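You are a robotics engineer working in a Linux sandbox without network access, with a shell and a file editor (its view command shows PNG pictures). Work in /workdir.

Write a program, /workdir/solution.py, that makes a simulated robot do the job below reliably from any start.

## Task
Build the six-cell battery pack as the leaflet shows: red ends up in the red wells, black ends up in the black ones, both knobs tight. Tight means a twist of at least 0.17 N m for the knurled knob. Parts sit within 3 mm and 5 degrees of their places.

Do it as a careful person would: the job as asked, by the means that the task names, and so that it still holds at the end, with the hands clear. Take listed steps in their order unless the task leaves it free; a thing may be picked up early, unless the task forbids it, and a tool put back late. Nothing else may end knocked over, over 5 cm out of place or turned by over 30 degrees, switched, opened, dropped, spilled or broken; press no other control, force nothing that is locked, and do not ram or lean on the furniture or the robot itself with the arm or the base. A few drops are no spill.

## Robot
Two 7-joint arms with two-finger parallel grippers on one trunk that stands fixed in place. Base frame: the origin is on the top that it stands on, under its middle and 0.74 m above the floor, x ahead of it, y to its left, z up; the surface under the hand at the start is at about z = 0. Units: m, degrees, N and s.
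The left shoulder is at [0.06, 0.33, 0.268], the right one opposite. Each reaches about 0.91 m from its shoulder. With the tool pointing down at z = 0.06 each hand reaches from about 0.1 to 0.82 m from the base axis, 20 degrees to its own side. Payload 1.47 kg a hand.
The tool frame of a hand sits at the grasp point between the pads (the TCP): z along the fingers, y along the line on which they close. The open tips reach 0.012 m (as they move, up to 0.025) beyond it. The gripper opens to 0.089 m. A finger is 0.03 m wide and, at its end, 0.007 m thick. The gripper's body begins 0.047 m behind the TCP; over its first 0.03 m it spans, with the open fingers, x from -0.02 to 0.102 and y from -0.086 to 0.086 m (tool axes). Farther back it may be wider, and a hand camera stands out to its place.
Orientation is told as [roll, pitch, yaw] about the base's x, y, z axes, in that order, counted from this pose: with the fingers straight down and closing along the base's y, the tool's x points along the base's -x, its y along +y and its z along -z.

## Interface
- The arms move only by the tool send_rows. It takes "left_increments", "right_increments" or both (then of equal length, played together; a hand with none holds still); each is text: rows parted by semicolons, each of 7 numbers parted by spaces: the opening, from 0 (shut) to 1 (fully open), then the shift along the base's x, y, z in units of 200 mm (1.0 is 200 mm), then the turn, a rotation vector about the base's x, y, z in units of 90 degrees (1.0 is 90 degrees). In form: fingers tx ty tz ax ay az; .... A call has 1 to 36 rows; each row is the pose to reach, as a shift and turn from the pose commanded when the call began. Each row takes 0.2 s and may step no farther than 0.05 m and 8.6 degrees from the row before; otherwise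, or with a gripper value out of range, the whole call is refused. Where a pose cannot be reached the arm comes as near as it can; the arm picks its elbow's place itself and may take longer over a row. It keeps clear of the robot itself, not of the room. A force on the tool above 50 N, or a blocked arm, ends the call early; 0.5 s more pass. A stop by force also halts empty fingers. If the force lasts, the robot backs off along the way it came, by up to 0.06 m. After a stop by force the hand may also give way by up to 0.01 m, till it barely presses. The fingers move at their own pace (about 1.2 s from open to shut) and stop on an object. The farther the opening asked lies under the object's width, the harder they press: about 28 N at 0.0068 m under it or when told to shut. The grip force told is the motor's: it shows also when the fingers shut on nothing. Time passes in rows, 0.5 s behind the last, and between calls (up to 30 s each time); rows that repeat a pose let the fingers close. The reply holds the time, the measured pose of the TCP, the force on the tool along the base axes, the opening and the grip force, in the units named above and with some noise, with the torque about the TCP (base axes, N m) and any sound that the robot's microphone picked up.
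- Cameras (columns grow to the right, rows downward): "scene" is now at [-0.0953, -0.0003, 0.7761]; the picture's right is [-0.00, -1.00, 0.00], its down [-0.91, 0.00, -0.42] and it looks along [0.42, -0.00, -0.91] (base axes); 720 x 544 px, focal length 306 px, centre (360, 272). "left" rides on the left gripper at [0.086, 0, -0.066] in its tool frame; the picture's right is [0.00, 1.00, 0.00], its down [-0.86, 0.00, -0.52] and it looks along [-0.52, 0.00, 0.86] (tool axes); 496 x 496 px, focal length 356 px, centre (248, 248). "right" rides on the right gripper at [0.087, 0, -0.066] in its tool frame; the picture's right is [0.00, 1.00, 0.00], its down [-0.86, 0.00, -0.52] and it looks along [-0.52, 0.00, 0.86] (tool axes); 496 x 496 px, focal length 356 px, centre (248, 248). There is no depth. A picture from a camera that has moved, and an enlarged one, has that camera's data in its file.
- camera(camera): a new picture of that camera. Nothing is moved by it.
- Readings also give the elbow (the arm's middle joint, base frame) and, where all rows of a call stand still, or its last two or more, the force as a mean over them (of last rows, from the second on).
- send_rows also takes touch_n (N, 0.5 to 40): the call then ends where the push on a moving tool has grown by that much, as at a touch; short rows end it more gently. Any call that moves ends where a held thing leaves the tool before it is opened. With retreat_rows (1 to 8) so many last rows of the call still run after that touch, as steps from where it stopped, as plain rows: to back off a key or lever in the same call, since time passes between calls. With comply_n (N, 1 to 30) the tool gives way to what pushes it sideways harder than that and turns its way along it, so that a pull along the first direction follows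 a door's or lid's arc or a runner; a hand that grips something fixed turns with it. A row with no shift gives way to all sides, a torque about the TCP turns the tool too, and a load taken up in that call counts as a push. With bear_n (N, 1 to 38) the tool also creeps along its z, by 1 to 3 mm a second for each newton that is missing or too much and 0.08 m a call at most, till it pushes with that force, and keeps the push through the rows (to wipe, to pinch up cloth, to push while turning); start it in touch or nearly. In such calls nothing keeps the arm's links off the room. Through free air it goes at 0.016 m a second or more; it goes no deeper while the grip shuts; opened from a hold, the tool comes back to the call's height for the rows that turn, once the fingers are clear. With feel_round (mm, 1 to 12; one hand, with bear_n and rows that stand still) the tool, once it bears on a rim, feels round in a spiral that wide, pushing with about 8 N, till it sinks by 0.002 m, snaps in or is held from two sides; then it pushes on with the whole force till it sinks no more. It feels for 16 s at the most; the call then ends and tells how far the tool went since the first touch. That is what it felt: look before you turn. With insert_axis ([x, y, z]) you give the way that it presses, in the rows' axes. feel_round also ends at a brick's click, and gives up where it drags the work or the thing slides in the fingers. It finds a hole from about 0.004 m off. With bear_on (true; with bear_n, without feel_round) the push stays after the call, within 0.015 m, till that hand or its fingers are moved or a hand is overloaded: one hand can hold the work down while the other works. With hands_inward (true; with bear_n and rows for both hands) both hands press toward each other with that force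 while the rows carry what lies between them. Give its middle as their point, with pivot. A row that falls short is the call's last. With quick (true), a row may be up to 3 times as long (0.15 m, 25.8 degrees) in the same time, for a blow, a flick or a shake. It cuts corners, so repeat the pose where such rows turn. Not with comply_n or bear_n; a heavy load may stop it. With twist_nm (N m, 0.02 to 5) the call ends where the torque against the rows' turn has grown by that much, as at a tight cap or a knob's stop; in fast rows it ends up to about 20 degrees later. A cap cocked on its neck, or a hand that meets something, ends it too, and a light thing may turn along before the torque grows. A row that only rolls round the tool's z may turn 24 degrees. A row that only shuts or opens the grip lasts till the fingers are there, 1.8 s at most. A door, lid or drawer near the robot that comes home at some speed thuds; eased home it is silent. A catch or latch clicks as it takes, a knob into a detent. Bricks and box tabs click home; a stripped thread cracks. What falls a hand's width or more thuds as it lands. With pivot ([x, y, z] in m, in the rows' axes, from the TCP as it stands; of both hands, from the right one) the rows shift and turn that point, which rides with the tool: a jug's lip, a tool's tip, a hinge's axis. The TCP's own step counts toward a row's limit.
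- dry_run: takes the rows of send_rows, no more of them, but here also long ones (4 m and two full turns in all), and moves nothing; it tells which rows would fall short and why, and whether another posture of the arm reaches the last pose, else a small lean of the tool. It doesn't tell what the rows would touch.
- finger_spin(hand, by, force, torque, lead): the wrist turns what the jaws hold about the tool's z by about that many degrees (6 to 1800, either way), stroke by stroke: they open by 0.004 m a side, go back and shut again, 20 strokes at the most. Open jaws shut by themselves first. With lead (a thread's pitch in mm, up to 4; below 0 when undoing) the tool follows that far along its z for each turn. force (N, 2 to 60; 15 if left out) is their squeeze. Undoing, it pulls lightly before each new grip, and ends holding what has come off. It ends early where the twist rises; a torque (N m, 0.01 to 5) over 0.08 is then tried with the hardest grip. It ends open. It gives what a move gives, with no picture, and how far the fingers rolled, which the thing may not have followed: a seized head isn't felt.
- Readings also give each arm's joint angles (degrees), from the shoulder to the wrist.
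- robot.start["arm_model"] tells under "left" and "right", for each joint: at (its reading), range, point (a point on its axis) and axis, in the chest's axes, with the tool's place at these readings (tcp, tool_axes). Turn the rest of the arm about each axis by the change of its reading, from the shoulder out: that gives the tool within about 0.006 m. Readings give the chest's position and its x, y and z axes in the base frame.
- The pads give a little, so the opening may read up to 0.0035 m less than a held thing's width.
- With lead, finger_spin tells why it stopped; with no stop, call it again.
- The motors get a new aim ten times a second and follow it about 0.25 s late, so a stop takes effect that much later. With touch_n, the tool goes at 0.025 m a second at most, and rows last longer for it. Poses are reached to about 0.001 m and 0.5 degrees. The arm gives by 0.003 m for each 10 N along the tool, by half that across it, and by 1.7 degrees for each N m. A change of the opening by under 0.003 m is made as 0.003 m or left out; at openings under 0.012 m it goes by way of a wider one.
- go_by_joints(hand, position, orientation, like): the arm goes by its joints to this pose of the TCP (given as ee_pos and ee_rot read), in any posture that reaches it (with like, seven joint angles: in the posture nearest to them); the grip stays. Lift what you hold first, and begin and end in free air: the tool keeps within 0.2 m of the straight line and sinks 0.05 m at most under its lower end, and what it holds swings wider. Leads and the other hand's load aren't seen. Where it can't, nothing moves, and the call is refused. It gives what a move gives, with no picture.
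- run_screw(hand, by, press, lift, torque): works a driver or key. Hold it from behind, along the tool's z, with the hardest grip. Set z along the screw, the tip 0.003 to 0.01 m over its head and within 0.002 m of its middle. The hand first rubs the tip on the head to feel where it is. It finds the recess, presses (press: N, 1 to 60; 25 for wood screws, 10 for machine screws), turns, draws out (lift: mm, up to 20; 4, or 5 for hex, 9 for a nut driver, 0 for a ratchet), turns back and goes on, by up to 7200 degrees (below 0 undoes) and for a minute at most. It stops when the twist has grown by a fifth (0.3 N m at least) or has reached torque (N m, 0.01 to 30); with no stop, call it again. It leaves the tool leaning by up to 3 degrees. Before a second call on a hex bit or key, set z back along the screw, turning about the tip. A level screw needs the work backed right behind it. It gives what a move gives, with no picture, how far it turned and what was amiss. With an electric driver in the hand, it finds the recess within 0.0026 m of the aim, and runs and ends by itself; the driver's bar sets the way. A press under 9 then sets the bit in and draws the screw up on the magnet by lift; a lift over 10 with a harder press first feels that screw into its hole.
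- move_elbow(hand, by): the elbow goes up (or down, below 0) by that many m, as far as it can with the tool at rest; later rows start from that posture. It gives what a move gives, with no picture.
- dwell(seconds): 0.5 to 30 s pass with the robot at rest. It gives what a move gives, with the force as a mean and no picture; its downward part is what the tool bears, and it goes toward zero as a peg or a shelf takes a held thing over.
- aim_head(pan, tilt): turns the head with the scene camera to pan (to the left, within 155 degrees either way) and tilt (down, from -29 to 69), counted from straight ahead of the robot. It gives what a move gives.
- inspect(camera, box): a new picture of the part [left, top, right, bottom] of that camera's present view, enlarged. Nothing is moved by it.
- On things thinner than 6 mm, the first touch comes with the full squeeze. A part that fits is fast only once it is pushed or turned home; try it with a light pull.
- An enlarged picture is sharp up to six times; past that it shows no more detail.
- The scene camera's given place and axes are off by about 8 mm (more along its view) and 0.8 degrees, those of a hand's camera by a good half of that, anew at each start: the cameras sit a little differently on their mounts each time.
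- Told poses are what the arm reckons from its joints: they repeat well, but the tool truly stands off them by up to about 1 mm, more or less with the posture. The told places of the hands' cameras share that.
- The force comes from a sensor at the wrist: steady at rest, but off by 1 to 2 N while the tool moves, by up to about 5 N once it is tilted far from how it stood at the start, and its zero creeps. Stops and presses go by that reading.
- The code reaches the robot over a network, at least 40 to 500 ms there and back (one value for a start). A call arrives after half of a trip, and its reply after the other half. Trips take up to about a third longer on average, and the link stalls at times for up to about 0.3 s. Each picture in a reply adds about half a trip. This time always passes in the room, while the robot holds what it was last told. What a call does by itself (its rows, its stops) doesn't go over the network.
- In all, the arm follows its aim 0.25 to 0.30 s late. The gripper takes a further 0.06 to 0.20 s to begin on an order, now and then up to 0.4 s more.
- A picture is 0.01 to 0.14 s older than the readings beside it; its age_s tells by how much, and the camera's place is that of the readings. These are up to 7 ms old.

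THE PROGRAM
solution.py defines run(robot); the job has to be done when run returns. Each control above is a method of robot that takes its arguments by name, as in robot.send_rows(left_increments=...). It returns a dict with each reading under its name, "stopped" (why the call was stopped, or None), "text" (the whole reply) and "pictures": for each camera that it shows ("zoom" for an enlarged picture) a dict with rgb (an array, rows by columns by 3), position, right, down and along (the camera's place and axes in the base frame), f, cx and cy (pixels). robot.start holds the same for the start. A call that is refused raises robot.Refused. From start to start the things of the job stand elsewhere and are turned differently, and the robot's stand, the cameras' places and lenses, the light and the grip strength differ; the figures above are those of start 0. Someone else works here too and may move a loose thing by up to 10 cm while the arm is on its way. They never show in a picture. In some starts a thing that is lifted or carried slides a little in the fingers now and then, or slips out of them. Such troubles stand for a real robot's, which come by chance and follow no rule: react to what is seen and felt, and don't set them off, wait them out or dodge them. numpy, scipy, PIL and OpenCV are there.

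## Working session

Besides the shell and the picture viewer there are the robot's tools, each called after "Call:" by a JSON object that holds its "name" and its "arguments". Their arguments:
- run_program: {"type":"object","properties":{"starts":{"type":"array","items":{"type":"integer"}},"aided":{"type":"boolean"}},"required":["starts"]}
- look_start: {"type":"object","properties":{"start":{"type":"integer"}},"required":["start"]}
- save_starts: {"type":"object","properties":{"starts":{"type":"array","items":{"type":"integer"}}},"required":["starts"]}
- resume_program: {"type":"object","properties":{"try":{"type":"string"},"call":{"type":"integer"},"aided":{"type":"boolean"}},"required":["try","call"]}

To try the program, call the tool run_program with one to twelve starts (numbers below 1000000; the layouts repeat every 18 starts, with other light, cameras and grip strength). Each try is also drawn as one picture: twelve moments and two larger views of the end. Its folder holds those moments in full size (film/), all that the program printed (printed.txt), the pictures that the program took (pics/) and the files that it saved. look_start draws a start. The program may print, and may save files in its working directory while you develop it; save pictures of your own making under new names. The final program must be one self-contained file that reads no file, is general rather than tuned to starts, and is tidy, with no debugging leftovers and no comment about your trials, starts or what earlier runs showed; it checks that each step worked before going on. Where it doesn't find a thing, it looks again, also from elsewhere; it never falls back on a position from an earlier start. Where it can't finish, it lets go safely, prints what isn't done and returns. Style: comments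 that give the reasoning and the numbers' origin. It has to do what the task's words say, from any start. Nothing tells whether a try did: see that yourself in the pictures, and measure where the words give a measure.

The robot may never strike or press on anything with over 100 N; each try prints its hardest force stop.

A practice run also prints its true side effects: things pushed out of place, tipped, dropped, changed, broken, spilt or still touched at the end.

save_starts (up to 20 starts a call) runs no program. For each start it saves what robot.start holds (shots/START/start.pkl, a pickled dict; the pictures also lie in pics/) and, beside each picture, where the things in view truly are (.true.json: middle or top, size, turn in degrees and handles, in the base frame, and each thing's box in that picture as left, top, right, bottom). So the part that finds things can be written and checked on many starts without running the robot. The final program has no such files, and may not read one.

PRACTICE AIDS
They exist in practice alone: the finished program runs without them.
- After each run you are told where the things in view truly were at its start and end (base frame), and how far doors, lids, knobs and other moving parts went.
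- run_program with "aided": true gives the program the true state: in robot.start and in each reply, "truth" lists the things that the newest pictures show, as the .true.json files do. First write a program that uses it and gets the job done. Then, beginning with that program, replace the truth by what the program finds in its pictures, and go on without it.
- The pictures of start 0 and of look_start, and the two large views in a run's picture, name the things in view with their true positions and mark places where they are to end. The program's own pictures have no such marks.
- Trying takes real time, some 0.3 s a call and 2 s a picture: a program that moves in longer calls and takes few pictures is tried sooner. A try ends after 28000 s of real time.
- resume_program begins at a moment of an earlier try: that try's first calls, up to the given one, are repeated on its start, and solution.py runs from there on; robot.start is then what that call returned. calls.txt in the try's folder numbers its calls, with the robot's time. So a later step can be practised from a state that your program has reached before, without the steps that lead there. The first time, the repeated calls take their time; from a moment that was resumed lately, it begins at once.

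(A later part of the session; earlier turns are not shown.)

Call:
{"name": "run_program", "arguments": {"starts": [145,146,147,148,149,150,151,152,153,154,155,156]}}

```text
start 145: the program ran to its end; ended at 1633 s after 908 calls; force stops 0; side effects: none; picture: runs/045_start145/film.png
truly, at the start (base frame, m): round cell middle [0.264, 0.067, 0.047], turned 94.0 degrees; round cell middle [0.332, 0.264, 0.016], turned 10.0 degrees; round cell middle [0.335, 0.065, 0.047], turned 10.0 degrees; round cell middle [0.405, 0.16, 0.047], turned 60.0 degrees; round cell middle [0.405, 0.1, 0.047], turned 110.0 degrees; round cell middle [0.406, -0.03, 0.047], turned -166.0 degrees; cell grid middle [0.411, -0.155, 0.019], turned 105.0 degrees; contact bridge middle [0.257, -0.385, 0.018], turned -63.0 degrees; contact bridge middle [0.373, -0.35, 0.018], turned -12.0 degrees; contact bridge middle [0.219, -0.219, 0.013], turned 153.0 degrees; pack cover middle [0.3, -0.23, 0.025], turned -90.0 degrees; knurled knob middle [0.251, 0.194, 0.019], turned 38.0 degrees; knurled knob middle [0.239, -0.079, 0.019], turned 80.0 degrees; pack leaflet middle [0.599, -0.132, 0.133], turned -93.0 degrees; cell carrier middle [0.32, -0.073, 0.063], turned -90.0 degrees; pack kit board middle [0.35, -0.08, 0.017], turned -90.0 degrees
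truly, at the end (base frame, m): round cell middle [0.308, -0.105, 0.051], turned 157.0 degrees; round cell middle [0.332, -0.105, 0.051], turned 33.0 degrees; round cell middle [0.332, -0.055, 0.051], turned 50.0 degrees; round cell middle [0.307, -0.08, 0.051], turned 98.0 degrees; round cell middle [0.307, -0.055, 0.051], turned -128.0 degrees; cell grid middle [0.32, -0.08, 0.083], turned 90.0 degrees; pack cover middle [0.32, -0.08, 0.104], turned -90.0 degrees; knurled knob middle [0.32, -0.032, 0.115], turned 57.0 degrees; knurled knob middle [0.32, -0.128, 0.115], turned 122.0 degrees; ball bearing middle [0.295, -0.71, 0.023], turned -90.0 degrees; brass spacer middle [0.39, -0.71, 0.024], turned -90.0 degrees; ball bearing middle [0.295, -0.605, 0.023], turned -90.0 degrees; stator parts board middle [0.35, -0.66, 0.017], turned -90.0 degrees; wound stator middle [0.381, -0.631, 0.025], turned -55.0 degrees; motor jig middle [0.33, -0.85, 0.043], turned -90.0 degrees; blue lead middle [0.412, 0.84, 0.003]

start 146: the program ran to its end; ended at 2139 s after 953 calls; force stops 0; side effects: none; picture: runs/045_start146/film.png
truly, at the start (base frame, m): round cell middle [0.26, 0.267, 0.047], turned -60.0 degrees; round cell middle [0.14, 0.161, 0.01], turned -92.0 degrees; round cell middle [0.285, 0.115, 0.047], turned 10.0 degrees; round cell middle [0.355, 0.21, 0.047], turned 60.0 degrees; round cell middle [0.355, 0.15, 0.047], turned 110.0 degrees; round cell middle [0.394, 0.134, 0.047], turned 103.0 degrees; cell grid middle [0.355, -0.18, 0.019], turned -90.0 degrees; contact bridge middle [0.171, -0.124, 0.014], turned 136.0 degrees; contact bridge middle [0.308, -0.344, 0.016], turned 18.0 degrees; contact bridge middle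 [0.362, -0.277, 0.018], turned -121.0 degrees; pack cover middle [0.25, -0.18, 0.025], turned -90.0 degrees; knurled knob middle [0.211, 0.293, 0.012], turned -166.0 degrees; knurled knob middle [0.209, -0.007, 0.019], turned 110.0 degrees; pack leaflet middle [0.56, -0.096, 0.133], turned -88.0 degrees; cell carrier middle [0.27, -0.023, 0.063], turned -90.0 degrees; pack kit board middle [0.3, -0.03, 0.017], turned -90.0 degrees
truly, at the end (base frame, m): round cell middle [0.282, -0.03, 0.051], turned -42.0 degrees; round cell middle [0.257, -0.055, 0.051], turned -164.0 degrees; round cell middle [0.257, -0.029, 0.051], turned -10.0 degrees; round cell middle [0.283, -0.004, 0.051], turned -13.0 degrees; round cell middle [0.283, -0.055, 0.051], turned 141.0 degrees; round cell middle [0.258, -0.004, 0.051], turned 34.0 degrees; cell grid middle [0.27, -0.03, 0.083], turned -91.0 degrees; pack cover middle [0.27, -0.03, 0.104], turned -90.0 degrees; knurled knob middle [0.27, -0.078, 0.115], turned 11.0 degrees; knurled knob middle [0.27, 0.018, 0.115], turned -81.0 degrees; ball bearing middle [0.245, -0.66, 0.023], turned -90.0 degrees; brass spacer middle [0.34, -0.66, 0.024], turned -90.0 degrees; motor jig middle [0.28, -0.8, 0.043], turned -90.0 degrees; stator parts board middle [0.3, -0.61, 0.017], turned -90.0 degrees; wound stator middle [0.331, -0.581, 0.025], turned -55.0 degrees; ball bearing middle [0.245, -0.555, 0.023], turned -90.0 degrees

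start 147: the program ran to its end; ended at 1764 s after 922 calls; force stops 0; side effects: none; picture: runs/045_start147/film.png
truly, at the start (base frame, m): round cell middle [0.399, 0.311, 0.047], turned -8.0 degrees; round cell middle [0.137, 0.233, 0.01], turned -94.0 degrees; round cell middle [0.285, 0.165, 0.047], turned 10.0 degrees; round cell middle [0.355, 0.26, 0.047], turned 60.0 degrees; round cell middle [0.355, 0.2, 0.047], turned 110.0 degrees; round cell middle [0.356, -0.035, 0.047], turned 13.0 degrees; cell grid middle [0.355, -0.13, 0.019], turned -90.0 degrees; contact bridge middle [0.19, -0.219, 0.018], turned -123.0 degrees; contact bridge middle [0.166, -0.114, 0.006], turned 1.0 degrees; contact bridge middle [0.179, -0.026, 0.016], turned 82.0 degrees; pack cover middle [0.25, -0.13, 0.025], turned -90.0 degrees; knurled knob middle [0.29, 0.119, 0.019], turned -122.0 degrees; knurled knob middle [0.212, 0.023, 0.019], turned 149.0 degrees; pack leaflet middle [0.538, 0.064, 0.133], turned -91.0 degrees; cell carrier middle [0.27, 0.027, 0.063], turned -90.0 degrees; pack kit board middle [0.3, 0.02, 0.017], turned -90.0 degrees
truly, at the end (base frame, m): round cell middle [0.282, 0.02, 0.051], turned -17.0 degrees; round cell middle [0.258, -0.005, 0.051], turned 92.0 degrees; round cell middle [0.283, -0.005, 0.051], turned -51.0 degrees; round cell middle [0.258, 0.02, 0.051], turned -2.0 degrees; round cell middle [0.282, 0.045, 0.051], turned 55.0 degrees; round cell middle [0.258, 0.045, 0.051], turned -65.0 degrees; cell grid middle [0.27, 0.02, 0.083], turned 90.0 degrees; contact bridge middle [0.271, -0.005, 0.092], turned -89.0 degrees; pack cover middle [0.27, 0.02, 0.104], turned -90.0 degrees; knurled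 knob middle [0.27, -0.028, 0.115], turned 26.0 degrees; knurled knob middle [0.27, 0.068, 0.115], turned -2.0 degrees; motor jig middle [0.28, -0.75, 0.043], turned -90.0 degrees; ball bearing middle [0.245, -0.61, 0.023], turned -90.0 degrees; blue plug middle [0.362, 0.698, 0.008], turned -180.0 degrees; brass spacer middle [0.34, -0.61, 0.024], turned -90.0 degrees; axle collar middle [0.245, -0.895, 0.022], turned -90.0 degrees

start 148: the program ran to its end; ended at 1791 s after 890 calls; force stops 0; side effects: none; picture: runs/045_start148/film.png
truly, at the start (base frame, m): round cell middle [0.195, 0.33, 0.01], turned 90.0 degrees; round cell middle [0.302, 0.326, 0.047], turned 30.0 degrees; round cell middle [0.335, 0.165, 0.047], turned 10.0 degrees; round cell middle [0.405, 0.26, 0.047], turned 60.0 degrees; round cell middle [0.405, 0.2, 0.047], turned 110.0 degrees; round cell middle [0.427, 0.105, 0.047], turned 85.0 degrees; cell grid middle [0.405, -0.13, 0.019], turned -90.0 degrees; contact bridge middle [0.277, -0.227, 0.018], turned 6.0 degrees; contact bridge middle [0.236, -0.006, 0.018], turned -87.0 degrees; contact bridge middle [0.334, -0.302, 0.011], turned -100.0 degrees; pack cover middle [0.3, -0.13, 0.025], turned -90.0 degrees; knurled knob middle [0.266, 0.156, 0.019], turned -98.0 degrees; knurled knob middle [0.336, 0.125, 0.019], turned 80.0 degrees; pack leaflet middle [0.611, -0.001, 0.133], turned -89.0 degrees; cell carrier middle [0.32, 0.027, 0.063], turned -90.0 degrees; pack kit board middle [0.35, 0.02, 0.017], turned -90.0 degrees
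truly, at the end (base frame, m): round cell middle [0.308, -0.005, 0.051], turned -15.0 degrees; round cell middle [0.307, 0.045, 0.051], turned 166.0 degrees; round cell middle [0.333, 0.045, 0.051], turned -141.0 degrees; round cell middle [0.307, 0.02, 0.051], turned -60.0 degrees; round cell middle [0.332, -0.005, 0.051], turned -33.0 degrees; round cell middle [0.333, 0.02, 0.051], turned 25.0 degrees; cell grid middle [0.32, 0.02, 0.083], turned -90.0 degrees; pack cover middle [0.32, 0.02, 0.104], turned -90.0 degrees; knurled knob middle [0.32, 0.068, 0.115], turned -115.0 degrees; knurled knob middle [0.32, -0.028, 0.115], turned -162.0 degrees; motor jig middle [0.33, -0.75, 0.043], turned -90.0 degrees; ball bearing middle [0.295, -0.61, 0.023], turned -90.0 degrees; brass spacer middle [0.39, -0.61, 0.024], turned -90.0 degrees; blue plug middle [0.412, 0.698, 0.008], turned -180.0 degrees; stator parts board middle [0.35, -0.56, 0.017], turned -90.0 degrees; ball bearing middle [0.295, -0.505, 0.023], turned -90.0 degrees

start 149: the program ran to its end; ended at 1706 s after 797 calls; force stops 0; side effects: none; picture: runs/045_start149/film.png
truly, at the start (base frame, m): round cell middle [0.29, 0.238, 0.047], turned -60.0 degrees; round cell middle [0.245, 0.094, 0.047], turned -174.0 degrees; round cell middle [0.335, 0.165, 0.047], turned 10.0 degrees; round cell middle [0.405, 0.26, 0.047], turned 60.0 degrees; round cell middle [0.405, 0.2, 0.047], turned 110.0 degrees; round cell middle [0.36, 0.117, 0.047], turned -34.0 degrees; cell grid middle [0.405, -0.13, 0.019], turned -90.0 degrees; contact bridge middle [0.317, -0.256, 0.018], turned 97.0 degrees; contact bridge middle [0.216, -0.155, 0.006], turned -180.0 degrees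; contact bridge middle [0.441, -0.298, 0.015], turned 175.0 degrees; pack cover middle [0.3, -0.13, 0.025], turned -90.0 degrees; knurled knob middle [0.243, -0.017, 0.019], turned -52.0 degrees; knurled knob middle [0.264, 0.054, 0.019], turned -95.0 degrees; pack leaflet middle [0.609, 0.041, 0.133], turned -92.0 degrees; cell carrier middle [0.32, 0.027, 0.063], turned -90.0 degrees; pack kit board middle [0.35, 0.02, 0.017], turned -90.0 degrees
truly, at the end (base frame, m): round cell middle [0.307, 0.045, 0.051], turned 135.0 degrees; round cell middle [0.307, -0.005, 0.051], turned 85.0 degrees; round cell middle [0.307, 0.02, 0.051], turned -95.0 degrees; round cell middle [0.332, 0.045, 0.051], turned -92.0 degrees; round cell middle [0.332, -0.005, 0.051], turned -33.0 degrees; round cell middle [0.332, 0.021, 0.051], turned -124.0 degrees; cell grid middle [0.32, 0.02, 0.083], turned -90.0 degrees; pack cover middle [0.32, 0.02, 0.104], turned -90.0 degrees; knurled knob middle [0.32, -0.028, 0.115], turned -18.0 degrees; knurled knob middle [0.319, 0.068, 0.115], turned 128.0 degrees; motor jig middle [0.33, -0.75, 0.043], turned -90.0 degrees; ball bearing middle [0.295, -0.61, 0.023], turned -90.0 degrees; brass spacer middle [0.39, -0.61, 0.024], turned -90.0 degrees; blue plug middle [0.412, 0.698, 0.008], turned -180.0 degrees; stator parts board middle [0.35, -0.56, 0.017], turned -90.0 degrees; ball bearing middle [0.295, -0.505, 0.023], turned -90.0 degrees

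start 150: the program ran to its end; ended at 1590 s after 815 calls; force stops 0; side effects: none; picture: runs/045_start150/film.png
truly, at the start (base frame, m): round cell middle [0.292, 0.145, 0.047], turned -10.0 degrees; round cell middle [0.421, 0.367, 0.01], turned -2.0 degrees; round cell middle [0.335, 0.165, 0.047], turned 10.0 degrees; round cell middle [0.405, 0.26, 0.047], turned 60.0 degrees; round cell middle [0.405, 0.2, 0.047], turned 110.0 degrees; round cell middle [0.379, 0.112, 0.047], turned 118.0 degrees; cell grid middle [0.405, -0.13, 0.019], turned -90.0 degrees; contact bridge middle [0.226, -0.254, 0.016], turned -124.0 degrees; contact bridge middle [0.33, -0.28, 0.018], turned -163.0 degrees; contact bridge middle [0.391, -0.258, 0.018], turned 48.0 degrees; pack cover middle [0.3, -0.13, 0.025], turned -90.0 degrees; knurled knob middle [0.24, 0.297, 0.019], turned -46.0 degrees; knurled knob middle [0.304, 0.291, 0.019], turned 67.0 degrees; pack leaflet middle [0.586, 0.001, 0.133], turned -90.0 degrees; cell carrier middle [0.32, 0.027, 0.063], turned -90.0 degrees; pack kit board middle [0.35, 0.02, 0.017], turned -90.0 degrees
truly, at the end (base frame, m): round cell middle [0.332, 0.02, 0.051], turned -100.0 degrees; round cell middle [0.307, -0.005, 0.051], turned 143.0 degrees; round cell middle [0.307, 0.021, 0.051], turned -106.0 degrees; round cell middle [0.332, -0.005, 0.051], turned -78.0 degrees; round cell middle [0.333, 0.045, 0.051], turned -23.0 degrees; round cell middle [0.307, 0.045, 0.051], turned -34.0 degrees; cell grid middle [0.32, 0.021, 0.083], turned -91.0 degrees; pack cover middle [0.319, 0.021, 0.104], turned -91.0 degrees; knurled knob middle [0.319, -0.028, 0.116], turned -39.0 degrees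; knurled knob middle [0.32, 0.068, 0.115], turned -6.0 degrees; motor jig middle [0.33, -0.75, 0.043], turned -90.0 degrees; ball bearing middle [0.295, -0.61, 0.023], turned -90.0 degrees; brass spacer middle [0.39, -0.61, 0.024], turned -90.0 degrees; blue plug middle [0.412, 0.698, 0.008], turned -180.0 degrees; stator parts board middle [0.35, -0.56, 0.017], turned -90.0 degrees; ball bearing middle [0.295, -0.505, 0.023], turned -90.0 degrees

start 151: the program ran to its end; ended at 2174 s after 939 calls; force stops 5, the hardest at 61 N; side effects: none; picture: runs/045_start151/film.png
truly, at the start (base frame, m): round cell middle [0.256, 0.181, 0.047], turned 35.0 degrees; round cell middle [0.189, 0.315, 0.01], turned 0.0 degrees; round cell middle [0.285, 0.115, 0.047], turned 10.0 degrees; round cell middle [0.355, 0.21, 0.047], turned 60.0 degrees; round cell middle [0.355, 0.15, 0.047], turned 110.0 degrees; round cell middle [0.377, -0.01, 0.047], turned 138.0 degrees; cell grid middle [0.38, -0.182, 0.019], turned -85.0 degrees; contact bridge middle [0.165, -0.16, 0.011], turned -6.0 degrees; contact bridge middle [0.239, -0.297, 0.018], turned -39.0 degrees; contact bridge middle [0.393, -0.304, 0.018], turned -19.0 degrees; pack cover middle [0.25, -0.18, 0.025], turned -90.0 degrees; knurled knob middle [0.14, 0.232, 0.007], turned -110.0 degrees; knurled knob middle [0.247, 0.102, 0.019], turned 6.0 degrees; pack leaflet middle [0.553, 0.006, 0.133], turned -93.0 degrees; cell carrier middle [0.27, -0.023, 0.063], turned -90.0 degrees; pack kit board middle [0.3, -0.03, 0.017], turned -90.0 degrees
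truly, at the end (base frame, m): round cell middle [0.258, -0.055, 0.051], turned 85.0 degrees; round cell middle [0.257, -0.029, 0.051], turned -8.0 degrees; round cell middle [0.282, -0.055, 0.051], turned 58.0 degrees; round cell middle [0.258, -0.005, 0.051], turned 137.0 degrees; cell grid middle [0.271, -0.03, 0.083], turned -91.0 degrees; contact bridge middle [0.271, -0.055, 0.092], turned -91.0 degrees; pack cover middle [0.27, -0.03, 0.104], turned -90.0 degrees; knurled knob middle [0.27, -0.078, 0.115], turned -62.0 degrees; knurled knob middle [0.27, 0.018, 0.115], turned -27.0 degrees; ball bearing middle [0.245, -0.66, 0.023], turned -90.0 degrees; brass spacer middle [0.34, -0.66, 0.024], turned -90.0 degrees; motor jig middle [0.28, -0.8, 0.043], turned -90.0 degrees; blue plug middle [0.362, 0.648, 0.008], turned -180.0 degrees; stator parts board middle [0.3, -0.61, 0.017], turned -90.0 degrees; wound stator middle [0.331, -0.581, 0.025], turned -55.0 degrees; ball bearing middle [0.245, -0.555, 0.023], turned -90.0 degrees

start 152: the program ran to its end; ended at 1393 s after 743 calls; force stops 0; side effects: none; picture: runs/045_start152/film.png
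truly, at the start (base frame, m): round cell middle [0.295, 0.116, 0.047], turned 162.0 degrees; round cell middle [0.238, 0.18, 0.047], turned -41.0 degrees; round cell middle [0.335, 0.165, 0.047], turned 10.0 degrees; round cell middle [0.405, 0.26, 0.047], turned 60.0 degrees; round cell middle [0.405, 0.2, 0.047], turned 110.0 degrees; round cell middle [0.386, -0.015, 0.047], turned 151.0 degrees; cell grid middle [0.391, -0.116, 0.019], turned -118.0 degrees; contact bridge middle [0.219, -0.275, 0.014], turned 65.0 degrees; contact bridge middle [0.348, -0.223, 0.018], turned 13.0 degrees; contact bridge middle [0.416, -0.285, 0.018], turned 172.0 degrees; pack cover middle [0.3, -0.13, 0.025], turned -90.0 degrees; knurled knob middle [0.363, 0.301, 0.019], turned -11.0 degrees; knurled knob middle [0.232, 0.1, 0.019], turned 42.0 degrees; cell carrier middle [0.32, 0.027, 0.063], turned -90.0 degrees; pack kit board middle [0.35, 0.02, 0.017], turned -90.0 degrees; pack leaflet middle [0.603, 0.002, 0.133], turned -86.0 degrees
truly, at the end (base frame, m): round cell middle [0.308, -0.004, 0.051], turned 112.0 degrees; round cell middle [0.307, 0.045, 0.051], turned 149.0 degrees; round cell middle [0.307, 0.021, 0.051], turned -164.0 degrees; round cell middle [0.333, -0.004, 0.051], turned -91.0 degrees; round cell middle [0.332, 0.046, 0.051], turned -27.0 degrees; round cell middle [0.332, 0.021, 0.051], turned 135.0 degrees; cell grid middle [0.32, 0.021, 0.083], turned -90.0 degrees; contact bridge middle [0.321, -0.003, 0.092], turned -89.0 degrees; pack cover middle [0.32, 0.021, 0.104], turned -89.0 degrees; knurled knob middle [0.32, 0.069, 0.115], turned -4.0 degrees; knurled knob middle [0.32, -0.027, 0.115], turned 159.0 degrees; motor jig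 middle [0.33, -0.75, 0.043], turned -90.0 degrees; ball bearing middle [0.295, -0.61, 0.023], turned -90.0 degrees; brass spacer middle [0.39, -0.61, 0.024], turned -90.0 degrees; blue plug middle [0.412, 0.698, 0.008], turned 180.0 degrees; stator parts board middle [0.35, -0.56, 0.017], turned -90.0 degrees

start 153: the program ran to its end; ended at 1605 s after 837 calls; force stops 0; side effects: none; picture: runs/045_start153/film.png
truly, at the start (base frame, m): round cell middle [0.448, 0.292, 0.047], turned 144.0 degrees; round cell middle [0.255, 0.096, 0.047], turned 55.0 degrees; round cell middle [0.335, 0.165, 0.047], turned 10.0 degrees; round cell middle [0.405, 0.26, 0.047], turned 60.0 degrees; round cell middle [0.405, 0.2, 0.047], turned 110.0 degrees; round cell middle [0.446, 0.02, 0.047], turned 40.0 degrees; cell grid middle [0.405, -0.13, 0.019], turned -90.0 degrees; contact bridge middle [0.278, -0.295, 0.016], turned -5.0 degrees; contact bridge middle [0.328, -0.237, 0.018], turned -31.0 degrees; contact bridge middle [0.451, -0.304, 0.011], turned 75.0 degrees; pack cover middle [0.3, -0.13, 0.025], turned -90.0 degrees; knurled knob middle [0.347, 0.125, 0.019], turned 162.0 degrees; knurled knob middle [0.222, -0.043, 0.013], turned -159.0 degrees; cell carrier middle [0.32, 0.027, 0.063], turned -90.0 degrees; pack kit board middle [0.35, 0.02, 0.017], turned -90.0 degrees; pack leaflet middle [0.598, 0.013, 0.133], turned -91.0 degrees
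truly, at the end (base frame, m): round cell middle [0.333, 0.02, 0.051], turned 49.0 degrees; round cell middle [0.308, 0.045, 0.051], turned -55.0 degrees; round cell middle [0.307, 0.02, 0.051], turned -128.0 degrees; round cell middle [0.333, -0.005, 0.051], turned -51.0 degrees; round cell middle [0.333, 0.045, 0.051], turned -14.0 degrees; round cell middle [0.307, -0.004, 0.051], turned 33.0 degrees; cell grid middle [0.32, 0.02, 0.083], turned -90.0 degrees; pack cover middle [0.32, 0.02, 0.104], turned -90.0 degrees; knurled knob middle [0.32, 0.068, 0.115], turned 71.0 degrees; knurled knob middle [0.32, -0.028, 0.115], turned -23.0 degrees; motor jig middle [0.33, -0.75, 0.043], turned -90.0 degrees; ball bearing middle [0.295, -0.61, 0.023], turned -90.0 degrees; brass spacer middle [0.39, -0.61, 0.024], turned -90.0 degrees; blue plug middle [0.412, 0.698, 0.008], turned -180.0 degrees; stator parts board middle [0.35, -0.56, 0.017], turned -90.0 degrees; ball bearing middle [0.295, -0.505, 0.023], turned -90.0 degrees

start 154: the program ran to its end; ended at 1697 s after 912 calls; force stops 0; side effects: none; picture: runs/045_start154/film.png
truly, at the start (base frame, m): round cell middle [0.24, 0.316, 0.047], turned -133.0 degrees; round cell middle [0.269, 0.121, 0.047], turned 42.0 degrees; round cell middle [0.335, 0.165, 0.047], turned 10.0 degrees; round cell middle [0.405, 0.26, 0.047], turned 60.0 degrees; round cell middle [0.405, 0.2, 0.047], turned 110.0 degrees; round cell middle [0.38, 0.006, 0.047], turned -116.0 degrees; cell grid middle [0.405, -0.13, 0.019], turned -90.0 degrees; contact bridge middle [0.256, -0.017, 0.018], turned -48.0 degrees; contact bridge middle [0.212, -0.213, 0.011], turned 177.0 degrees; contact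 bridge middle [0.356, -0.253, 0.018], turned 80.0 degrees; pack cover middle [0.3, -0.13, 0.025], turned -90.0 degrees; knurled knob middle [0.223, 0.229, 0.014], turned -142.0 degrees; knurled knob middle [0.427, 0.313, 0.019], turned 76.0 degrees; pack leaflet middle [0.598, 0.029, 0.133], turned -89.0 degrees; pack kit board middle [0.35, 0.02, 0.017], turned -90.0 degrees; cell carrier middle [0.32, 0.027, 0.063], turned -90.0 degrees
truly, at the end (base frame, m): round cell middle [0.308, -0.005, 0.051], turned -149.0 degrees; round cell middle [0.332, 0.02, 0.051], turned 86.0 degrees; round cell middle [0.308, 0.02, 0.051], turned 39.0 degrees; round cell middle [0.332, -0.004, 0.051], turned 52.0 degrees; round cell middle [0.332, 0.046, 0.051], turned 113.0 degrees; round cell middle [0.307, 0.045, 0.051], turned 152.0 degrees; cell grid middle [0.32, 0.02, 0.083], turned -90.0 degrees; contact bridge middle [0.32, -0.004, 0.092], turned -89.0 degrees; pack cover middle [0.32, 0.021, 0.104], turned -90.0 degrees; knurled knob middle [0.32, -0.028, 0.115], turned 66.0 degrees; knurled knob middle [0.32, 0.068, 0.115], turned 75.0 degrees; motor jig middle [0.33, -0.75, 0.043], turned -90.0 degrees; ball bearing middle [0.295, -0.61, 0.023], turned -90.0 degrees; brass spacer middle [0.39, -0.61, 0.024], turned -90.0 degrees; blue plug middle [0.412, 0.698, 0.008], turned 180.0 degrees; green plug middle [0.252, 0.889, 0.006], turned 180.0 degrees

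start 155: the program ran to its end; ended at 2655 s after 1526 calls; force stops 0; side effects: none; picture: runs/045_start155/film.png
truly, at the start (base frame, m): round cell middle [0.206, 0.372, 0.011], turned 38.0 degrees; round cell middle [0.242, 0.032, 0.047], turned 111.0 degrees; round cell middle [0.335, 0.165, 0.047], turned 10.0 degrees; round cell middle [0.405, 0.26, 0.047], turned 60.0 degrees; round cell middle [0.405, 0.2, 0.047], turned 110.0 degrees; round cell middle [0.421, 0.036, 0.047], turned 79.0 degrees; cell grid middle [0.42, -0.157, 0.019], turned 94.0 degrees; contact bridge middle [0.225, -0.139, 0.016], turned -113.0 degrees; contact bridge middle [0.33, -0.229, 0.018], turned 16.0 degrees; contact bridge middle [0.378, -0.282, 0.018], turned 4.0 degrees; pack cover middle [0.3, -0.13, 0.025], turned -90.0 degrees; knurled knob middle [0.316, 0.116, 0.019], turned -103.0 degrees; knurled knob middle [0.222, 0.242, 0.013], turned 111.0 degrees; cell carrier middle [0.32, 0.027, 0.063], turned -90.0 degrees; pack kit board middle [0.35, 0.02, 0.017], turned -90.0 degrees; pack leaflet middle [0.608, 0.009, 0.133], turned -88.0 degrees
truly, at the end (base frame, m): round cell middle [0.307, 0.02, 0.051], turned 41.0 degrees; round cell middle [0.307, -0.005, 0.051], turned -100.0 degrees; round cell middle [0.332, 0.045, 0.051], turned 109.0 degrees; round cell middle [0.307, 0.045, 0.051], turned 8.0 degrees; cell grid middle [0.32, 0.02, 0.083], turned 91.0 degrees; pack cover middle [0.32, 0.02, 0.104], turned -89.0 degrees; knurled knob middle [0.319, 0.068, 0.115], turned -136.0 degrees; knurled knob middle [0.32, -0.028, 0.115], turned 108.0 degrees; motor jig middle [0.33, -0.75, 0.043], turned -90.0 degrees; ball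 bearing middle [0.295, -0.61, 0.023], turned -90.0 degrees; brass spacer middle [0.39, -0.61, 0.024], turned -90.0 degrees; blue plug middle [0.412, 0.698, 0.008], turned -180.0 degrees; stator parts board middle [0.35, -0.56, 0.017], turned -90.0 degrees; ball bearing middle [0.295, -0.505, 0.023], turned -90.0 degrees; wound stator middle [0.381, -0.531, 0.025], turned -55.0 degrees; rotor parts board middle [0.35, -0.94, 0.017], turned -90.0 degrees

start 156: the program ran to its end; ended at 1815 s after 940 calls; force stops 0; side effects: none; picture: runs/045_start156/film.png
truly, at the start (base frame, m): round cell middle [0.241, 0.025, 0.047], turned -102.0 degrees; round cell middle [0.194, 0.107, 0.01], turned -93.0 degrees; round cell middle [0.335, 0.115, 0.047], turned 10.0 degrees; round cell middle [0.405, 0.21, 0.047], turned 60.0 degrees; round cell middle [0.405, 0.15, 0.047], turned 110.0 degrees; round cell middle [0.439, -0.204, 0.047], turned 27.0 degrees; cell grid middle [0.414, -0.017, 0.019], turned 96.0 degrees; contact bridge middle [0.265, -0.355, 0.011], turned 96.0 degrees; contact bridge middle [0.385, -0.321, 0.018], turned 118.0 degrees; contact bridge middle [0.419, -0.261, 0.018], turned -8.0 degrees; pack cover middle [0.3, -0.18, 0.025], turned -90.0 degrees; knurled knob middle [0.279, 0.091, 0.019], turned -115.0 degrees; knurled knob middle [0.265, 0.187, 0.019], turned -74.0 degrees; cell carrier middle [0.32, -0.023, 0.063], turned -90.0 degrees; pack kit board middle [0.35, -0.03, 0.017], turned -90.0 degrees; pack leaflet middle [0.598, 0.044, 0.133], turned -87.0 degrees
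truly, at the end (base frame, m): round cell middle [0.308, -0.004, 0.051], turned 127.0 degrees; round cell middle [0.308, -0.054, 0.051], turned 134.0 degrees; round cell middle [0.333, -0.054, 0.051], turned -124.0 degrees; round cell middle [0.333, -0.005, 0.051], turned -81.0 degrees; round cell middle [0.308, -0.029, 0.051], turned -15.0 degrees; cell grid middle [0.32, -0.029, 0.083], turned 90.0 degrees; pack cover middle [0.32, -0.029, 0.104], turned -91.0 degrees; knurled knob middle [0.32, -0.077, 0.116], turned -117.0 degrees; knurled knob middle [0.32, 0.019, 0.115], turned 114.0 degrees; ball bearing middle [0.295, -0.66, 0.023], turned -90.0 degrees; motor jig middle [0.33, -0.8, 0.043], turned -90.0 degrees; brass spacer middle [0.39, -0.66, 0.024], turned -90.0 degrees; stator parts board middle [0.35, -0.61, 0.017], turned -90.0 degrees; ball bearing middle [0.295, -0.555, 0.023], turned -90.0 degrees; blue plug middle [0.412, 0.648, 0.008], turned -180.0 degrees; wound stator middle [0.381, -0.581, 0.025], turned -55.0 degrees
```

```bash
cd /workdir; for r in runs/045_*; do echo == $r $(grep -c "no vantage" $r/log.txt); grep -E "TROUBLE|PRINT|CRASH|ABORT|GAVE|nudged" $r/log.txt | sed 's/: stopped in row [0-9]* ([a-z]* hand)//' | cut -c1-120; done; grep -n -i -E "force on the tool (rose|passed|exce|above)|over 50|blocked|backed" runs/045_start151/log.txt | cut -c1-330
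```

```text
== runs/045_start145 0
1632.9 PRINT The pack is built and both knobs are tight.
== runs/045_start146 0
 696.5 TROUBLE the left arm was stopped on its way: the held thing left the tool; the commanded pose is now the measured
2138.6 PRINT The pack is built and both knobs are tight.
== runs/045_start147 0
 656.3 TROUBLE the grid has moved
1764.2 PRINT The pack is built and both knobs are tight.
== runs/045_start148 0
1432.2 TROUBLE the right arm was stopped on its way: the held thing left the tool; the commanded pose is now the measure
1790.9 PRINT The pack is built and both knobs are tight.
== runs/045_start149 0
 164.3 TROUBLE the left arm was stopped: the held thing left the tool; the commanded pose is now the measured one
 503.1 TROUBLE the left arm was stopped: the held thing left the tool; the commanded pose is now the measured one
1706.3 PRINT The pack is built and both knobs are tight.
== runs/045_start150 0
 424.1 TROUBLE the left arm was stopped on its way: the held thing left the tool; the commanded pose is now the measured
1590.3 PRINT The pack is built and both knobs are tight.
== runs/045_start151 0
 367.5 TROUBLE the right arm did not get freely to a pose
 375.4 TROUBLE go_by_joints was refused: it found no way there; nothing moved
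 939.4 nudged [-28.   0.   0.] [ 0.8 -0.5 -0.6]
1174.6 TROUBLE the left arm did not get freely to a pose
2174.1 PRINT The pack is built and both knobs are tight.
== runs/045_start152 0
 550.9 TROUBLE the right arm was stopped on its way: the held thing left the tool; the commanded pose is now the measure
1393.4 PRINT The pack is built and both knobs are tight.
== runs/045_start153 0
 836.7 TROUBLE the right arm was stopped: the held thing left the tool; the commanded pose is now the measured one
1605.3 PRINT The pack is built and both knobs are tight.
== runs/045_start154 0
 725.2 TROUBLE the right arm was stopped on its way: the held thing left the tool; the commanded pose is now the measure
1697.1 PRINT The pack is built and both knobs are tight.
== runs/045_start155 0
 280.3 TROUBLE the left arm was stopped on its way: the held thing left the tool; the commanded pose is now the measured
 336.9 TROUBLE the cell is not where it was seen
 456.8 TROUBLE the right arm was stopped: the held thing left the tool; the commanded pose is now the measured one
 528.9 TROUBLE the right arm was stopped: the held thing left the tool; the commanded pose is now the measured one
1913.8 TROUBLE the right arm did not get freely to a pose
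1919.3 TROUBLE the right arm was stopped on its way: the held thing left the tool; the commanded pose is now the measure
2035.0 TROUBLE the right arm was stopped on its way: the held thing left the tool; the commanded pose is now the measure
2179.5 TROUBLE the right arm was stopped on its way: the held thing left the tool; the commanded pose is now the measure
2655.1 PRINT The pack is built and both knobs are tight.
== runs/045_start156 0
 131.6 TROUBLE the right arm was stopped: the held thing left the tool; the commanded pose is now the measured one
 380.1 TROUBLE the left arm did not get freely to a pose
 866.9 TROUBLE the right arm was stopped on its way: the held thing left the tool; the commanded pose is now the measure
1815.2 PRINT The pack is built and both knobs are tight.
217: 394.0     .196 r go_by_joints x1 {'hand': 'right', 'position': [0.6843060222669475, -0.3029979857022735, 0.790689641240964], 'like': [-73.28426395939087, 15.9, 88.2, 74.6, 142.4, 22.3, -146.1], 'orientation': [-167.81519859516152, 54.2193937147587, 35.225190129546064]} (667.0 -262.7 803.6|y-142.7 t53.6) op 20.8 g 28 F [-11.
218: 395.4     .197 r go_by_joints x1 {'hand': 'right', 'position': [0.6651432027125059, -0.5799168278399397, 0.7496461131022903], 'like': [-78.53008849557521, 10.1, 60.400000000000006, 76.9, 140.9, 27.3, -137.9], 'orientation': [-169.34225177576107, 58.347185536995056, 8.374331013904712]} (667.1 -269.5 803.2|y-144.5 t53.5) op 2
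219: 397.0     .198 r go_by_joints x1 {'hand': 'right', 'position': [0.6559428884378143, -0.5821650786293235, 0.7583905622258251], 'like': [-79.86711409395973, 8.3, 59.400000000000006, 77.8, 140.0, 29.6, -135.2], 'orientation': [-171.23517736773795, 57.52423630359098, 7.050256967121314]} (667.3 -278.0 803.9|y-146.8 t53.8) op 20.
220: 398.5     .199 r go_by_joints x1 {'hand': 'right', 'position': [0.6429204879813504, -0.5857263127756411, 0.7720682979582332], 'like': [-80.92054794520548, 6.0, 57.599999999999994, 78.2, 139.2, 31.4, -132.4], 'orientation': [-173.68442388941776, 56.72530546547295, 4.591133783081387]} (667.4 -293.6 804.1|y-149.7 t53.5) op 20.
221: 400.0     .200 r go_by_joints x1 {'hand': 'right', 'position': [0.6289220905225501, -0.5947550287348863, 0.7822551184963357], 'like': [-81.74705882352941, 4.1, 55.0, 79.0, 138.7, 34.2, -130.3], 'orientation': [-176.43818652095558, 55.687649641003865, 1.6920239811413436]} (667.3 -313.6 805.2|y-152.2 t53.8) op 20.8 g 28 F [-1
```

```bash
cd /workdir && sed -n 178,250p runs/045_start151/log.txt | sed -E "s/\{'hand': '[a-z]*', 'position.*orientation': \[[^]]*\]\}//" | cut -c1-330
```

```text
 327.1     .159 l send_rows x2  (279.4 730.8 300.2|y45.3 t179.6) op 88.9 g 0 F [ 0.2  0.2 -0.4] M [-4.  3.  1.] q [-47  -5 -14 110  -1  74 -15] e0.56 
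 327.1     .161 dry right hand would fall short: row 14 (row 14: the arm would meet the other arm; short by 0.027 m and 0.0 degrees; another posture of the arm reaches the last pose)
 327.1     .162 dry left hand would fall short: row 12, 13 (row 12: the arm would meet the robot's body; short by 0.045 m and 0.0 degrees; no clear posture reaches the last pose from here; it does with the tool turned by [0.0, 8.0, 13.0] degrees about the base axes)
 327.1 STAGE cell r c20.3 w21 gap6 at[-4. -0. 26.] lean+59/+0 yaw89 -> (349 -9 t102) lean+47/+0 yaw109
 335.5     .165 r send_rows x8  (280.0 -503.0 257.1|y-12.4 t165.9) op 32.8 g 0 F [ 0.4 -0.1  0.3] M [1. 6. 2.] q [-47 -30   1 139  10  82 -36] e0.55 
 338.1     .166 r send_rows x8  (335.7 -282.3 224.1|y10.6 t154.8) op 32.8 g 0 F [ 0.6  0.  -0.5] M [4. 7. 4.] q [-26 -38  14 152  34  76 -38] e0.53 
 340.8     .167 r send_rows x8  (221.9 -84.7 185.7|y33.3 t142.0) op 32.8 g 0 F [ 0.7 -0.7 -0.8] M [15.  9.  7.] q [  6 -64  31 173  70  68 -44] e0.44 
 343.6     .168 r send_rows x8  (202.6 149.1 144.5|y60.8 t128.5) op 32.8 g 0 F [ 0.9 -0.5 -0.7] M [14.  8. 11.] q [-18 -36  88 145 123  45 -93] e0.51 
 345.4     .169 r move_elbow x1 {'hand': 'right', 'by': 0.3} (203.0 149.6 144.8|y60.8 t128.5) op 32.8 g 0 F [ 0.4 -0.8 -0.7] M [16.  4.  5.] q [ -30   -5  103  140  127   20 -117] e0.56  right hand out of reach, approached as far as the arm can: row 1
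 347.9     .170 r send_rows x6  (188.8 294.7 118.6|y89.4 t120.0) op 32.8 g 0 F [ 1.1 -1.2 -1. ] M [23.  8. 15.] q [ -49  -42  122  119  142   39 -121] e0.47 
 349.7     .171 r move_elbow x1 {'hand': 'right', 'by': 0.3} (188.7 294.9 119.1|y89.3 t120.0) op 32.8 g 0 F [ 1.1 -0.6 -0.7] M [14.  9. 15.] q [ -73  -29  149  116  144   28 -140] e0.50  right hand out of reach, approached as far as the arm can: row 1
 353.5     .172 r send_rows x4 {'touch_n': 5} (188.9 294.9 56.7|y89.7 t120.0) op 32.8 g 0 F [ 0.8 -1.  -1.1] M [22.  6. 11.] q [ -72  -38  147  115  150   36 -142] e0.47 
 353.5     .173 view right
 353.5 confirm d[ 0.9 -0.  -0.2] r[-0.5  0.   0. ] 0.74
 355.7     .174 r send_rows x2  (189.2 294.8 57.1|y89.9 t120.7) op 32.8 g 0 F [ 0.6 -0.8 -1. ] M [20.  5.  9.] q [ -72  -38  147  115  149   35 -141] e0.47 
 359.1     .175 r send_rows x12 {'touch_n': 3.5} (189.4 294.7 27.1|y89.9 t120.6) op 32.8 g 0 F [ 0.6 -1.  -0.7] M [16.  5.  9.] q [ -73  -43  148  114  152   38 -143] e0.45 
 361.3     .176 r send_rows x3  (189.4 294.6 27.0|y89.9 t120.6) op 20.8 g 28 F [ 0.6 -1.  -0.6] M [16.  5.  9.] q [ -73  -43  148  114  152   38 -143] e0.45 
 363.4     .177 r send_rows x5  (189.1 294.4 57.2|y89.9 t120.7) op 20.8 g 27 F [ 0.9 -0.6 -1.6] M [16.  7. 11.] q [ -71  -38  146  115  149   36 -140] e0.47 
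 363.4     .178 view right
 363.4 held d[-0.4  0.1  0. ] r[-0.1  0.1  0. ] 0.98 | loose d[-0.5  0.1  0.1] r[-0.1  0.3  0. ] 0.98
 365.6     .179 r move_elbow x1 {'hand': 'right', 'by': 0.3} (189.0 294.8 56.9|y89.8 t120.5) op 20.8 g 28 F [ 1.1 -0.9 -1.7] M [20.  9. 14.] q [ -78  -36  153  115  150   33 -146] e0.48  right hand out of reach, approached as far as the arm can: row 1
 367.5     .180 r send_rows x8  (189.1 295.2 126.1|y89.9 t120.6) op 20.8 g 28 F [ 0.8 -0.8 -2. ] M [23.  7. 10.] q [ -70  -29  145  116  141   28 -136] e0.50  right hand out of reach, approached as far as the arm can: row 4 (row 4: the arm would meet the other arm; short by 0.007 m and 0.0 degrees)
 367.5 TROUBLE the right arm did not get freely to a pose
 369.1     .181 r move_elbow x1 {'hand': 'right', 'by': 0.3} (188.8 295.2 125.6|y89.8 t120.6) op 20.8 g 28 F [ 1.3 -0.6 -1.5] M [15. 11. 17.] q [ -83  -26  160  115  143   24 -143] e0.51  right hand out of reach, approached as far as the arm can: row 1
 370.3     .182 r send_rows x6  (189.1 295.1 126.4|y89.9 t120.6) op 20.8 g 28 F [ 1.1 -0.6 -1.5] M [14.  9. 14.] q [ -83  -26  160  115  143   24 -143] e0.51  right hand out of reach, approached as far as the arm can: row 1 (row 1: the arm would meet the other arm; short by 0.018 m and 0.0 degrees)
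 371.7     .183 r move_elbow x1 {'hand': 'right', 'by': 0.3} (189.1 295.1 126.4|y89.9 t120.6) op 20.8 g 27 F [ 1.1 -0.7 -1.6] M [16.  9. 14.] q [ -83  -26  160  115  143   24 -143] e0.51  right hand out of reach, approached as far as the arm can: row 1
 372.9     .184 r send_rows x8  (189.1 295.1 126.4|y89.9 t120.6) op 20.8 g 27 F [ 1.1 -0.6 -1.6] M [15.  9. 14.] q [ -83  -26  160  115  143   24 -143] e0.51  right hand out of reach, approached as far as the arm can: row 1 (row 1: the arm would meet the other arm; short by 0.015 m and 0.0 degrees)
 374.2     .185 r move_elbow x1 {'hand': 'right', 'by': 0.3} (189.1 295.1 126.4|y89.9 t120.6) op 20.8 g 27 F [ 1.1 -0.6 -1.5] M [14.  9. 14.] q [ -83  -26  160  115  143   24 -143] e0.51  right hand out of reach, approached as far as the arm can: row 1
 375.4     .186 r send_rows x10  (189.1 295.1 126.4|y89.9 t120.6) op 20.8 g 28 F [ 1.1 -0.6 -1.5] M [15.  9. 13.] q [ -83  -26  160  115  143   24 -143] e0.51  right hand out of reach, approached as far as the arm can: row 1 (row 1: the arm would meet the other arm; short by 0.019 m and 0.0 degrees)
 375.4 TROUBLE go_by_joints was refused: it found no way there; nothing moved
 377.8     .187 r move_elbow x1 {'hand': 'right', 'by': 0.3} (189.1 295.1 126.4|y89.9 t120.6) op 20.8 g 28 F [ 1.1 -0.7 -1.5] M [15.  9. 14.] q [ -83  -26  160  115  143   24 -143] e0.51  right hand out of reach, approached as far as the arm can: row 1
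 379.0     .188 r send_rows x6  (189.1 295.1 126.4|y89.9 t120.6) op 20.8 g 27 F [ 1.  -0.6 -1.6] M [15.  9. 13.] q [ -83  -26  160  115  143   24 -143] e0.51  right hand out of reach, approached as far as the arm can: row 1 (row 1: the arm would meet the other arm; short by 0.019 m and 0.0 degrees)
 380.4     .189 r move_elbow x1 {'hand': 'right', 'by': 0.3} (189.1 295.1 126.4|y89.9 t120.6) op 20.8 g 28 F [ 1.1 -0.6 -1.6] M [15.  9. 13.] q [ -83  -26  160  115  143   24 -143] e0.51  right hand out of reach, approached as far as the arm can: row 1
 381.6     .190 r send_rows x8  (189.1 295.1 126.4|y89.9 t120.6) op 20.8 g 28 F [ 1.1 -0.7 -1.6] M [16.  8. 13.] q [ -83  -26  160  115  143   24 -143] e0.51  right hand out of reach, approached as far as the arm can: row 1 (row 1: the arm would meet the other arm; short by 0.015 m and 0.0 degrees)
 383.0     .191 r move_elbow x1 {'hand': 'right', 'by': 0.3} (189.1 295.1 126.4|y89.9 t120.6) op 20.8 g 28 F [ 1.2 -0.6 -1.6] M [15.  9. 15.] q [ -83  -26  160  115  143   24 -143] e0.51  right hand out of reach, approached as far as the arm can: row 1
 384.2     .192 r send_rows x10  (189.1 295.1 126.4|y89.9 t120.6) op 20.8 g 28 F [ 1.  -0.6 -1.5] M [15.  8. 13.] q [ -83  -26  160  115  143   24 -143] e0.51  right hand out of reach, approached as far as the arm can: row 1 (row 1: the arm would meet the other arm; short by 0.019 m and 0.0 degrees)
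 387.8     .193 r go_by_joints x1  (193.7 265.9 752.4|y-96.8 t62.7) op 20.8 g 27 F [ 1.1 -1.9 -2.6] M [10. -5. 14.] q [ -74    4  152   85  142   23 -144] e0.56 
 389.2     .194 r go_by_joints x1  (220.4 110.6 934.3|y-94.0 t42.6) op 20.8 g 28 F [ 0.7 -1.6 -2.3] M [-1. -5.  7.] q [ -70   16  148   75  142   22 -145] e0.56 
 391.8     .195 r go_by_joints x1  (512.9 -28.2 873.9|y-118.7 t47.3) op 20.8 g 28 F [ 1.6 -1.1 -2. ] M [  0. -22.  22.] q [ -71   16  118   75  142   22 -146] e0.56 
 394.0     .196 r go_by_joints x1  (667.0 -262.7 803.6|y-142.7 t53.6) op 20.8 g 28 F [-11.6  -2.5  -4.1] M [ -1. -26.   7.] q [ -78   10   90   77  141   27 -138] e0.56 stopped (right hand): the force on the tool passed its limit at 55 N (the readings are from after the stop) stops so far: 1, the hardest at 55 N
 395.4     .197 r go_by_joints x1  (667.1 -269.5 803.2|y-144.5 t53.5) op 20.8 g 28 F [-8.4 -0.7 -3.1] M [  6. -17.  11.] q [ -80    8   89   78  140   30 -135] e0.56 stopped (right hand): the force on the tool passed its limit at 54 N (the readings are from after the stop) stops so far: 2, the hardest at 55 N
 397.0     .198 r go_by_joints x1  (667.3 -278.0 803.9|y-146.8 t53.8) op 20.8 g 28 F [-9.6 -0.3 -3.2] M [  1. -16.  12.] q [ -81    6   88   78  139   31 -132] e0.56 stopped (right hand): the force on the tool passed its limit at 61 N (the readings are from after the stop) stops so far: 3, the hardest at 61 N
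 398.5     .199 r go_by_joints x1  (667.4 -293.6 804.1|y-149.7 t53.5) op 20.8 g 28 F [-15.1  -2.4  -5.1] M [  3. -17.   6.] q [ -83    4   85   79  139   34 -130] e0.56 stopped (right hand): the force on the tool passed its limit at 50 N (the readings are from after the stop) stops so far: 4, the hardest at 61 N
 400.0     .200 r go_by_joints x1  (667.3 -313.6 805.2|y-152.2 t53.8) op 20.8 g 28 F [-12.1  -2.   -5.7] M [ 5. -8.  3.] q [ -83    2   82   79  138   36 -128] e0.56 stopped (right hand): the force on the tool passed its limit at 50 N (the readings are from after the stop) stops so far: 5, the hardest at 61 N
 402.0     .201 r go_by_joints x1  (610.4 -610.5 791.8|y179.4 t55.2) op 20.8 g 28 F [ 1.5 -0.1 -0.9] M [  0. -13.   1.] q [ -83    2   52   79  138   36 -128] e0.56  stops so far: 5, the hardest at 61 N
 404.0     .202 r go_by_joints x1  (419.8 -839.7 784.0|y150.4 t56.3) op 20.8 g 28 F [ 0.9  0.1 -0.6] M [ 3. -4. -7.] q [ -93    2   34   80  137   36 -127] e0.56  stops so far: 5, the hardest at 61 N
 405.8     .203 r go_by_joints x1  (246.9 -928.2 778.3|y130.6 t57.2) op 20.8 g 28 F [ 0.8  0.3 -0.9] M [ 3. -5. -9.] q [ -98    2   22   80  137   35 -128] e0.56  stops so far: 5, the hardest at 61 N
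 408.3     .204 r go_by_joints x1  (302.1 -829.3 850.3|y135.1 t43.3) op 20.8 g 28 F [ 1.9 -0.3 -1.3] M [ -4. -24.  -2.] q [ -97    2   20   80  137   65 -128] e0.56  stops so far: 5, the hardest at 61 N
 410.1     .205 r go_by_joints x1  (358.3 -828.9 767.7|y103.1 t70.1) op 20.8 g 28 F [ 1.5  1.  -0.6] M [  6.  -3. -16.] q [ -95    2   18   80  107   66 -128] e0.56  stops so far: 5, the hardest at 61 N
 412.0     .206 r go_by_joints x1  (366.2 -842.2 669.2|y70.9 t97.2) op 20.8 g 28 F [ 1.6  1.1 -0.2] M [  1.  12. -20.] q [ -93    2   16   80   77   65 -128] e0.56  stops so far: 5, the hardest at 61 N
 413.8     .207 r go_by_joints x1  (324.3 -865.5 581.1|y53.5 t122.8) op 20.8 g 28 F [ 1.2  1.4 -0.2] M [ -7.  17. -20.] q [ -90    2   13   79   48   66 -128] e0.56  stops so far: 5, the hardest at 61 N
 415.6     .208 r go_by_joints x1  (244.7 -891.4 527.4|y47.0 t142.9) op 20.8 g 28 F [ 0.3  0.8 -0.2] M [-4.  7. -6.] q [ -88    2   11   79   18   66 -129] e0.56  stops so far: 5, the hardest at 61 N
 417.3     .209 r go_by_joints x1  (188.4 -905.8 517.9|y46.9 t147.4) op 20.8 g 28 F [ 0.1  0.6 -0.2] M [-2.  2. -1.] q [ -87    3   10   79    0   66 -129] e0.56  stops so far: 5, the hardest at 61 N
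 419.2     .210 r go_by_joints x1  (188.7 -905.9 518.2|y20.4 t147.6) op 20.8 g 28 F [ 0.1  0.3 -0.1] M [ 3.  2. -2.] q [-86   3   8  79   0  66 -99] e0.56  stops so far: 5, the hardest at 61 N
 421.0     .211 r go_by_joints x1  (189.1 -906.2 517.2|y-5.3 t147.9) op 20.8 g 28 F [-0.1  0.8 -0.1] M [-3.  0. -1.] q [-84   3   7  78   0  66 -69] e0.56  stops so far: 5, the hardest at 61 N
 422.8     .212 r go_by_joints x1  (189.6 -906.2 518.6|y-33.5 t147.7) op 20.8 g 28 F [ 0.8  0.5 -0.1] M [-1. 10. -7.] q [-82   3   5  78   0  66 -39] e0.56  stops so far: 5, the hardest at 61 N
 424.5     .213 r go_by_joints x1  (189.6 -906.4 519.1|y-58.5 t147.7) op 20.8 g 28 F [-0.5  0.6 -0.2] M [-3. -3.  0.] q [-81   3   4  78   0  66 -16] e0.56  stops so far: 5, the hardest at 61 N
 427.1     .214 r go_by_joints x1  (279.3 -730.1 300.5|y-45.0 t179.8) op 20.8 g 28 F [ 0.5 -0.1 -0.3] M [2. 7. 1.] q [-61  -4   0 110   0  75 -16] e0.56  stops so far: 5, the hardest at 61 N
 430.0     .215 r send_rows x8  (311.6 -502.8 261.0|y-0.9 t164.9) op 20.8 g 28 F [-0.2 -0.5 -0.7] M [10. -5.  0.] q [-42 -31  15 140  -7  75 -27] e0.55  stops so far: 5, the hardest at 61 N
 432.8     .216 r send_rows x8  (342.6 -277.9 219.3|y45.1 t149.7) op 20.8 g 28 F [-0.3 -0.7 -0.5] M [12. -6. -2.] q [-22 -16  39 131  -5  88 -29] e0.56  stops so far: 5, the hardest at 61 N
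 434.8     .217 r send_rows x1  (343.3 -276.2 220.1|y44.7 t150.1) op 20.8 g 28 F [-0.5 -0.3 -0.7] M [ 7. -8.  1.] q [-22 -16  39 131  -5  88 -29] e0.56  stops so far: 5, the hardest at 61 N
 443.1     .218 r send_rows x36 {'touch_n': 2.5} (342.8 -276.5 184.1|y44.7 t150.1) op 20.8 g 28 F [-0.2 -0.5 -0.5] M [10. -5. -1.] q [-22 -12  40 134  -6  82 -26] e0.56  stops so far: 5, the hardest at 61 N
 451.3     .219 r send_rows x36 {'touch_n': 2.5} (342.6 -276.0 148.4|y44.7 t150.1) op 20.8 g 28 F [-0.5 -0.1 -0.2] M [  5. -11.   3.] q [-22  -8  41 138  -8  76 -23] e0.56  stops so far: 5, the hardest at 61 N
 459.5     .220 r send_rows x36 {'touch_n': 2.5} (343.9 -276.7 111.5|y44.7 t150.1) op 20.8 g 28 F [-0.2 -0.3 -0.8] M [ 6. -3.  0.] q [-22  -2  41 140 -11  70 -19] e0.56  stops so far: 5, the hardest at 61 N
 467.8     .221 r send_rows x36 {'touch_n': 2.5} (342.7 -275.4 76.8|y44.7 t150.1) op 20.8 g 28 F [-0.4 -0.1 -0.4] M [ 5. -8.  2.] q [-21   4  41 141 -16  65 -14] e0.56  stops so far: 5, the hardest at 61 N
 471.5     .222 r send_rows x15 {'touch_n': 2.5} (344.2 -276.8 65.1|y44.7 t150.1) op 20.8 g 28 F [ 0.  -0.1 -0.2] M [ 1. -3.  2.] q [-21   6  40 141 -18  63 -12] e0.56 stopped in row 14 (right hand): TOUCH stops so far: 5, the hardest at 61 N
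 473.5     .223 r send_rows x3  (344.1 -276.8 65.1|y44.7 t150.1) op 30.7 g 0 F [-0.1 -0.1 -0.2] M [3. 0. 0.] q [-21   6  40 141 -18  63 -12] e0.56  stops so far: 5, the hardest at 61 N
 476.7     .224 r send_rows x11  (344.3 -276.4 118.6|y44.9 t149.9) op 30.7 g 0 F [-0.7 -0.3  0.1] M [  6. -11.   2.] q [-21  -3  40 139 -11  72 -20] e0.56  stops so far: 5, the hardest at 61 N
 479.4     .225 r send_rows x8  (320.6 -436.5 184.8|y12.1 t160.6) op 30.7 g 0 F [-0.3 -0.1 -0.4] M [ 1. -2.  1.] q [-34 -28  22 149  -7  68 -25] e0.55  stops so far: 5, the hardest at 61 N
 482.0     .226 r send_rows x8  (291.7 -649.6 269.1|y-29.9 t174.6) op 30.7 g 0 F [ 0.1 -0.1  0. ] M [1. 2. 0.] q [-52 -16   0 127  -6  69 -19] e0.56  stops so far: 5, the hardest at 61 N
 483.9     .227 r send_rows x4  (280.9 -729.6 299.8|y-44.6 t179.7) op 30.7 g 0 F [ 0.2 -0.1 -0.1] M [3. 3. 1.] q [-55  -4  -5 110  -1  74 -16] e0.56  stops so far: 5, the hardest at 61 N
 483.9     .228 view scene
 483.9     .229 view scene
```

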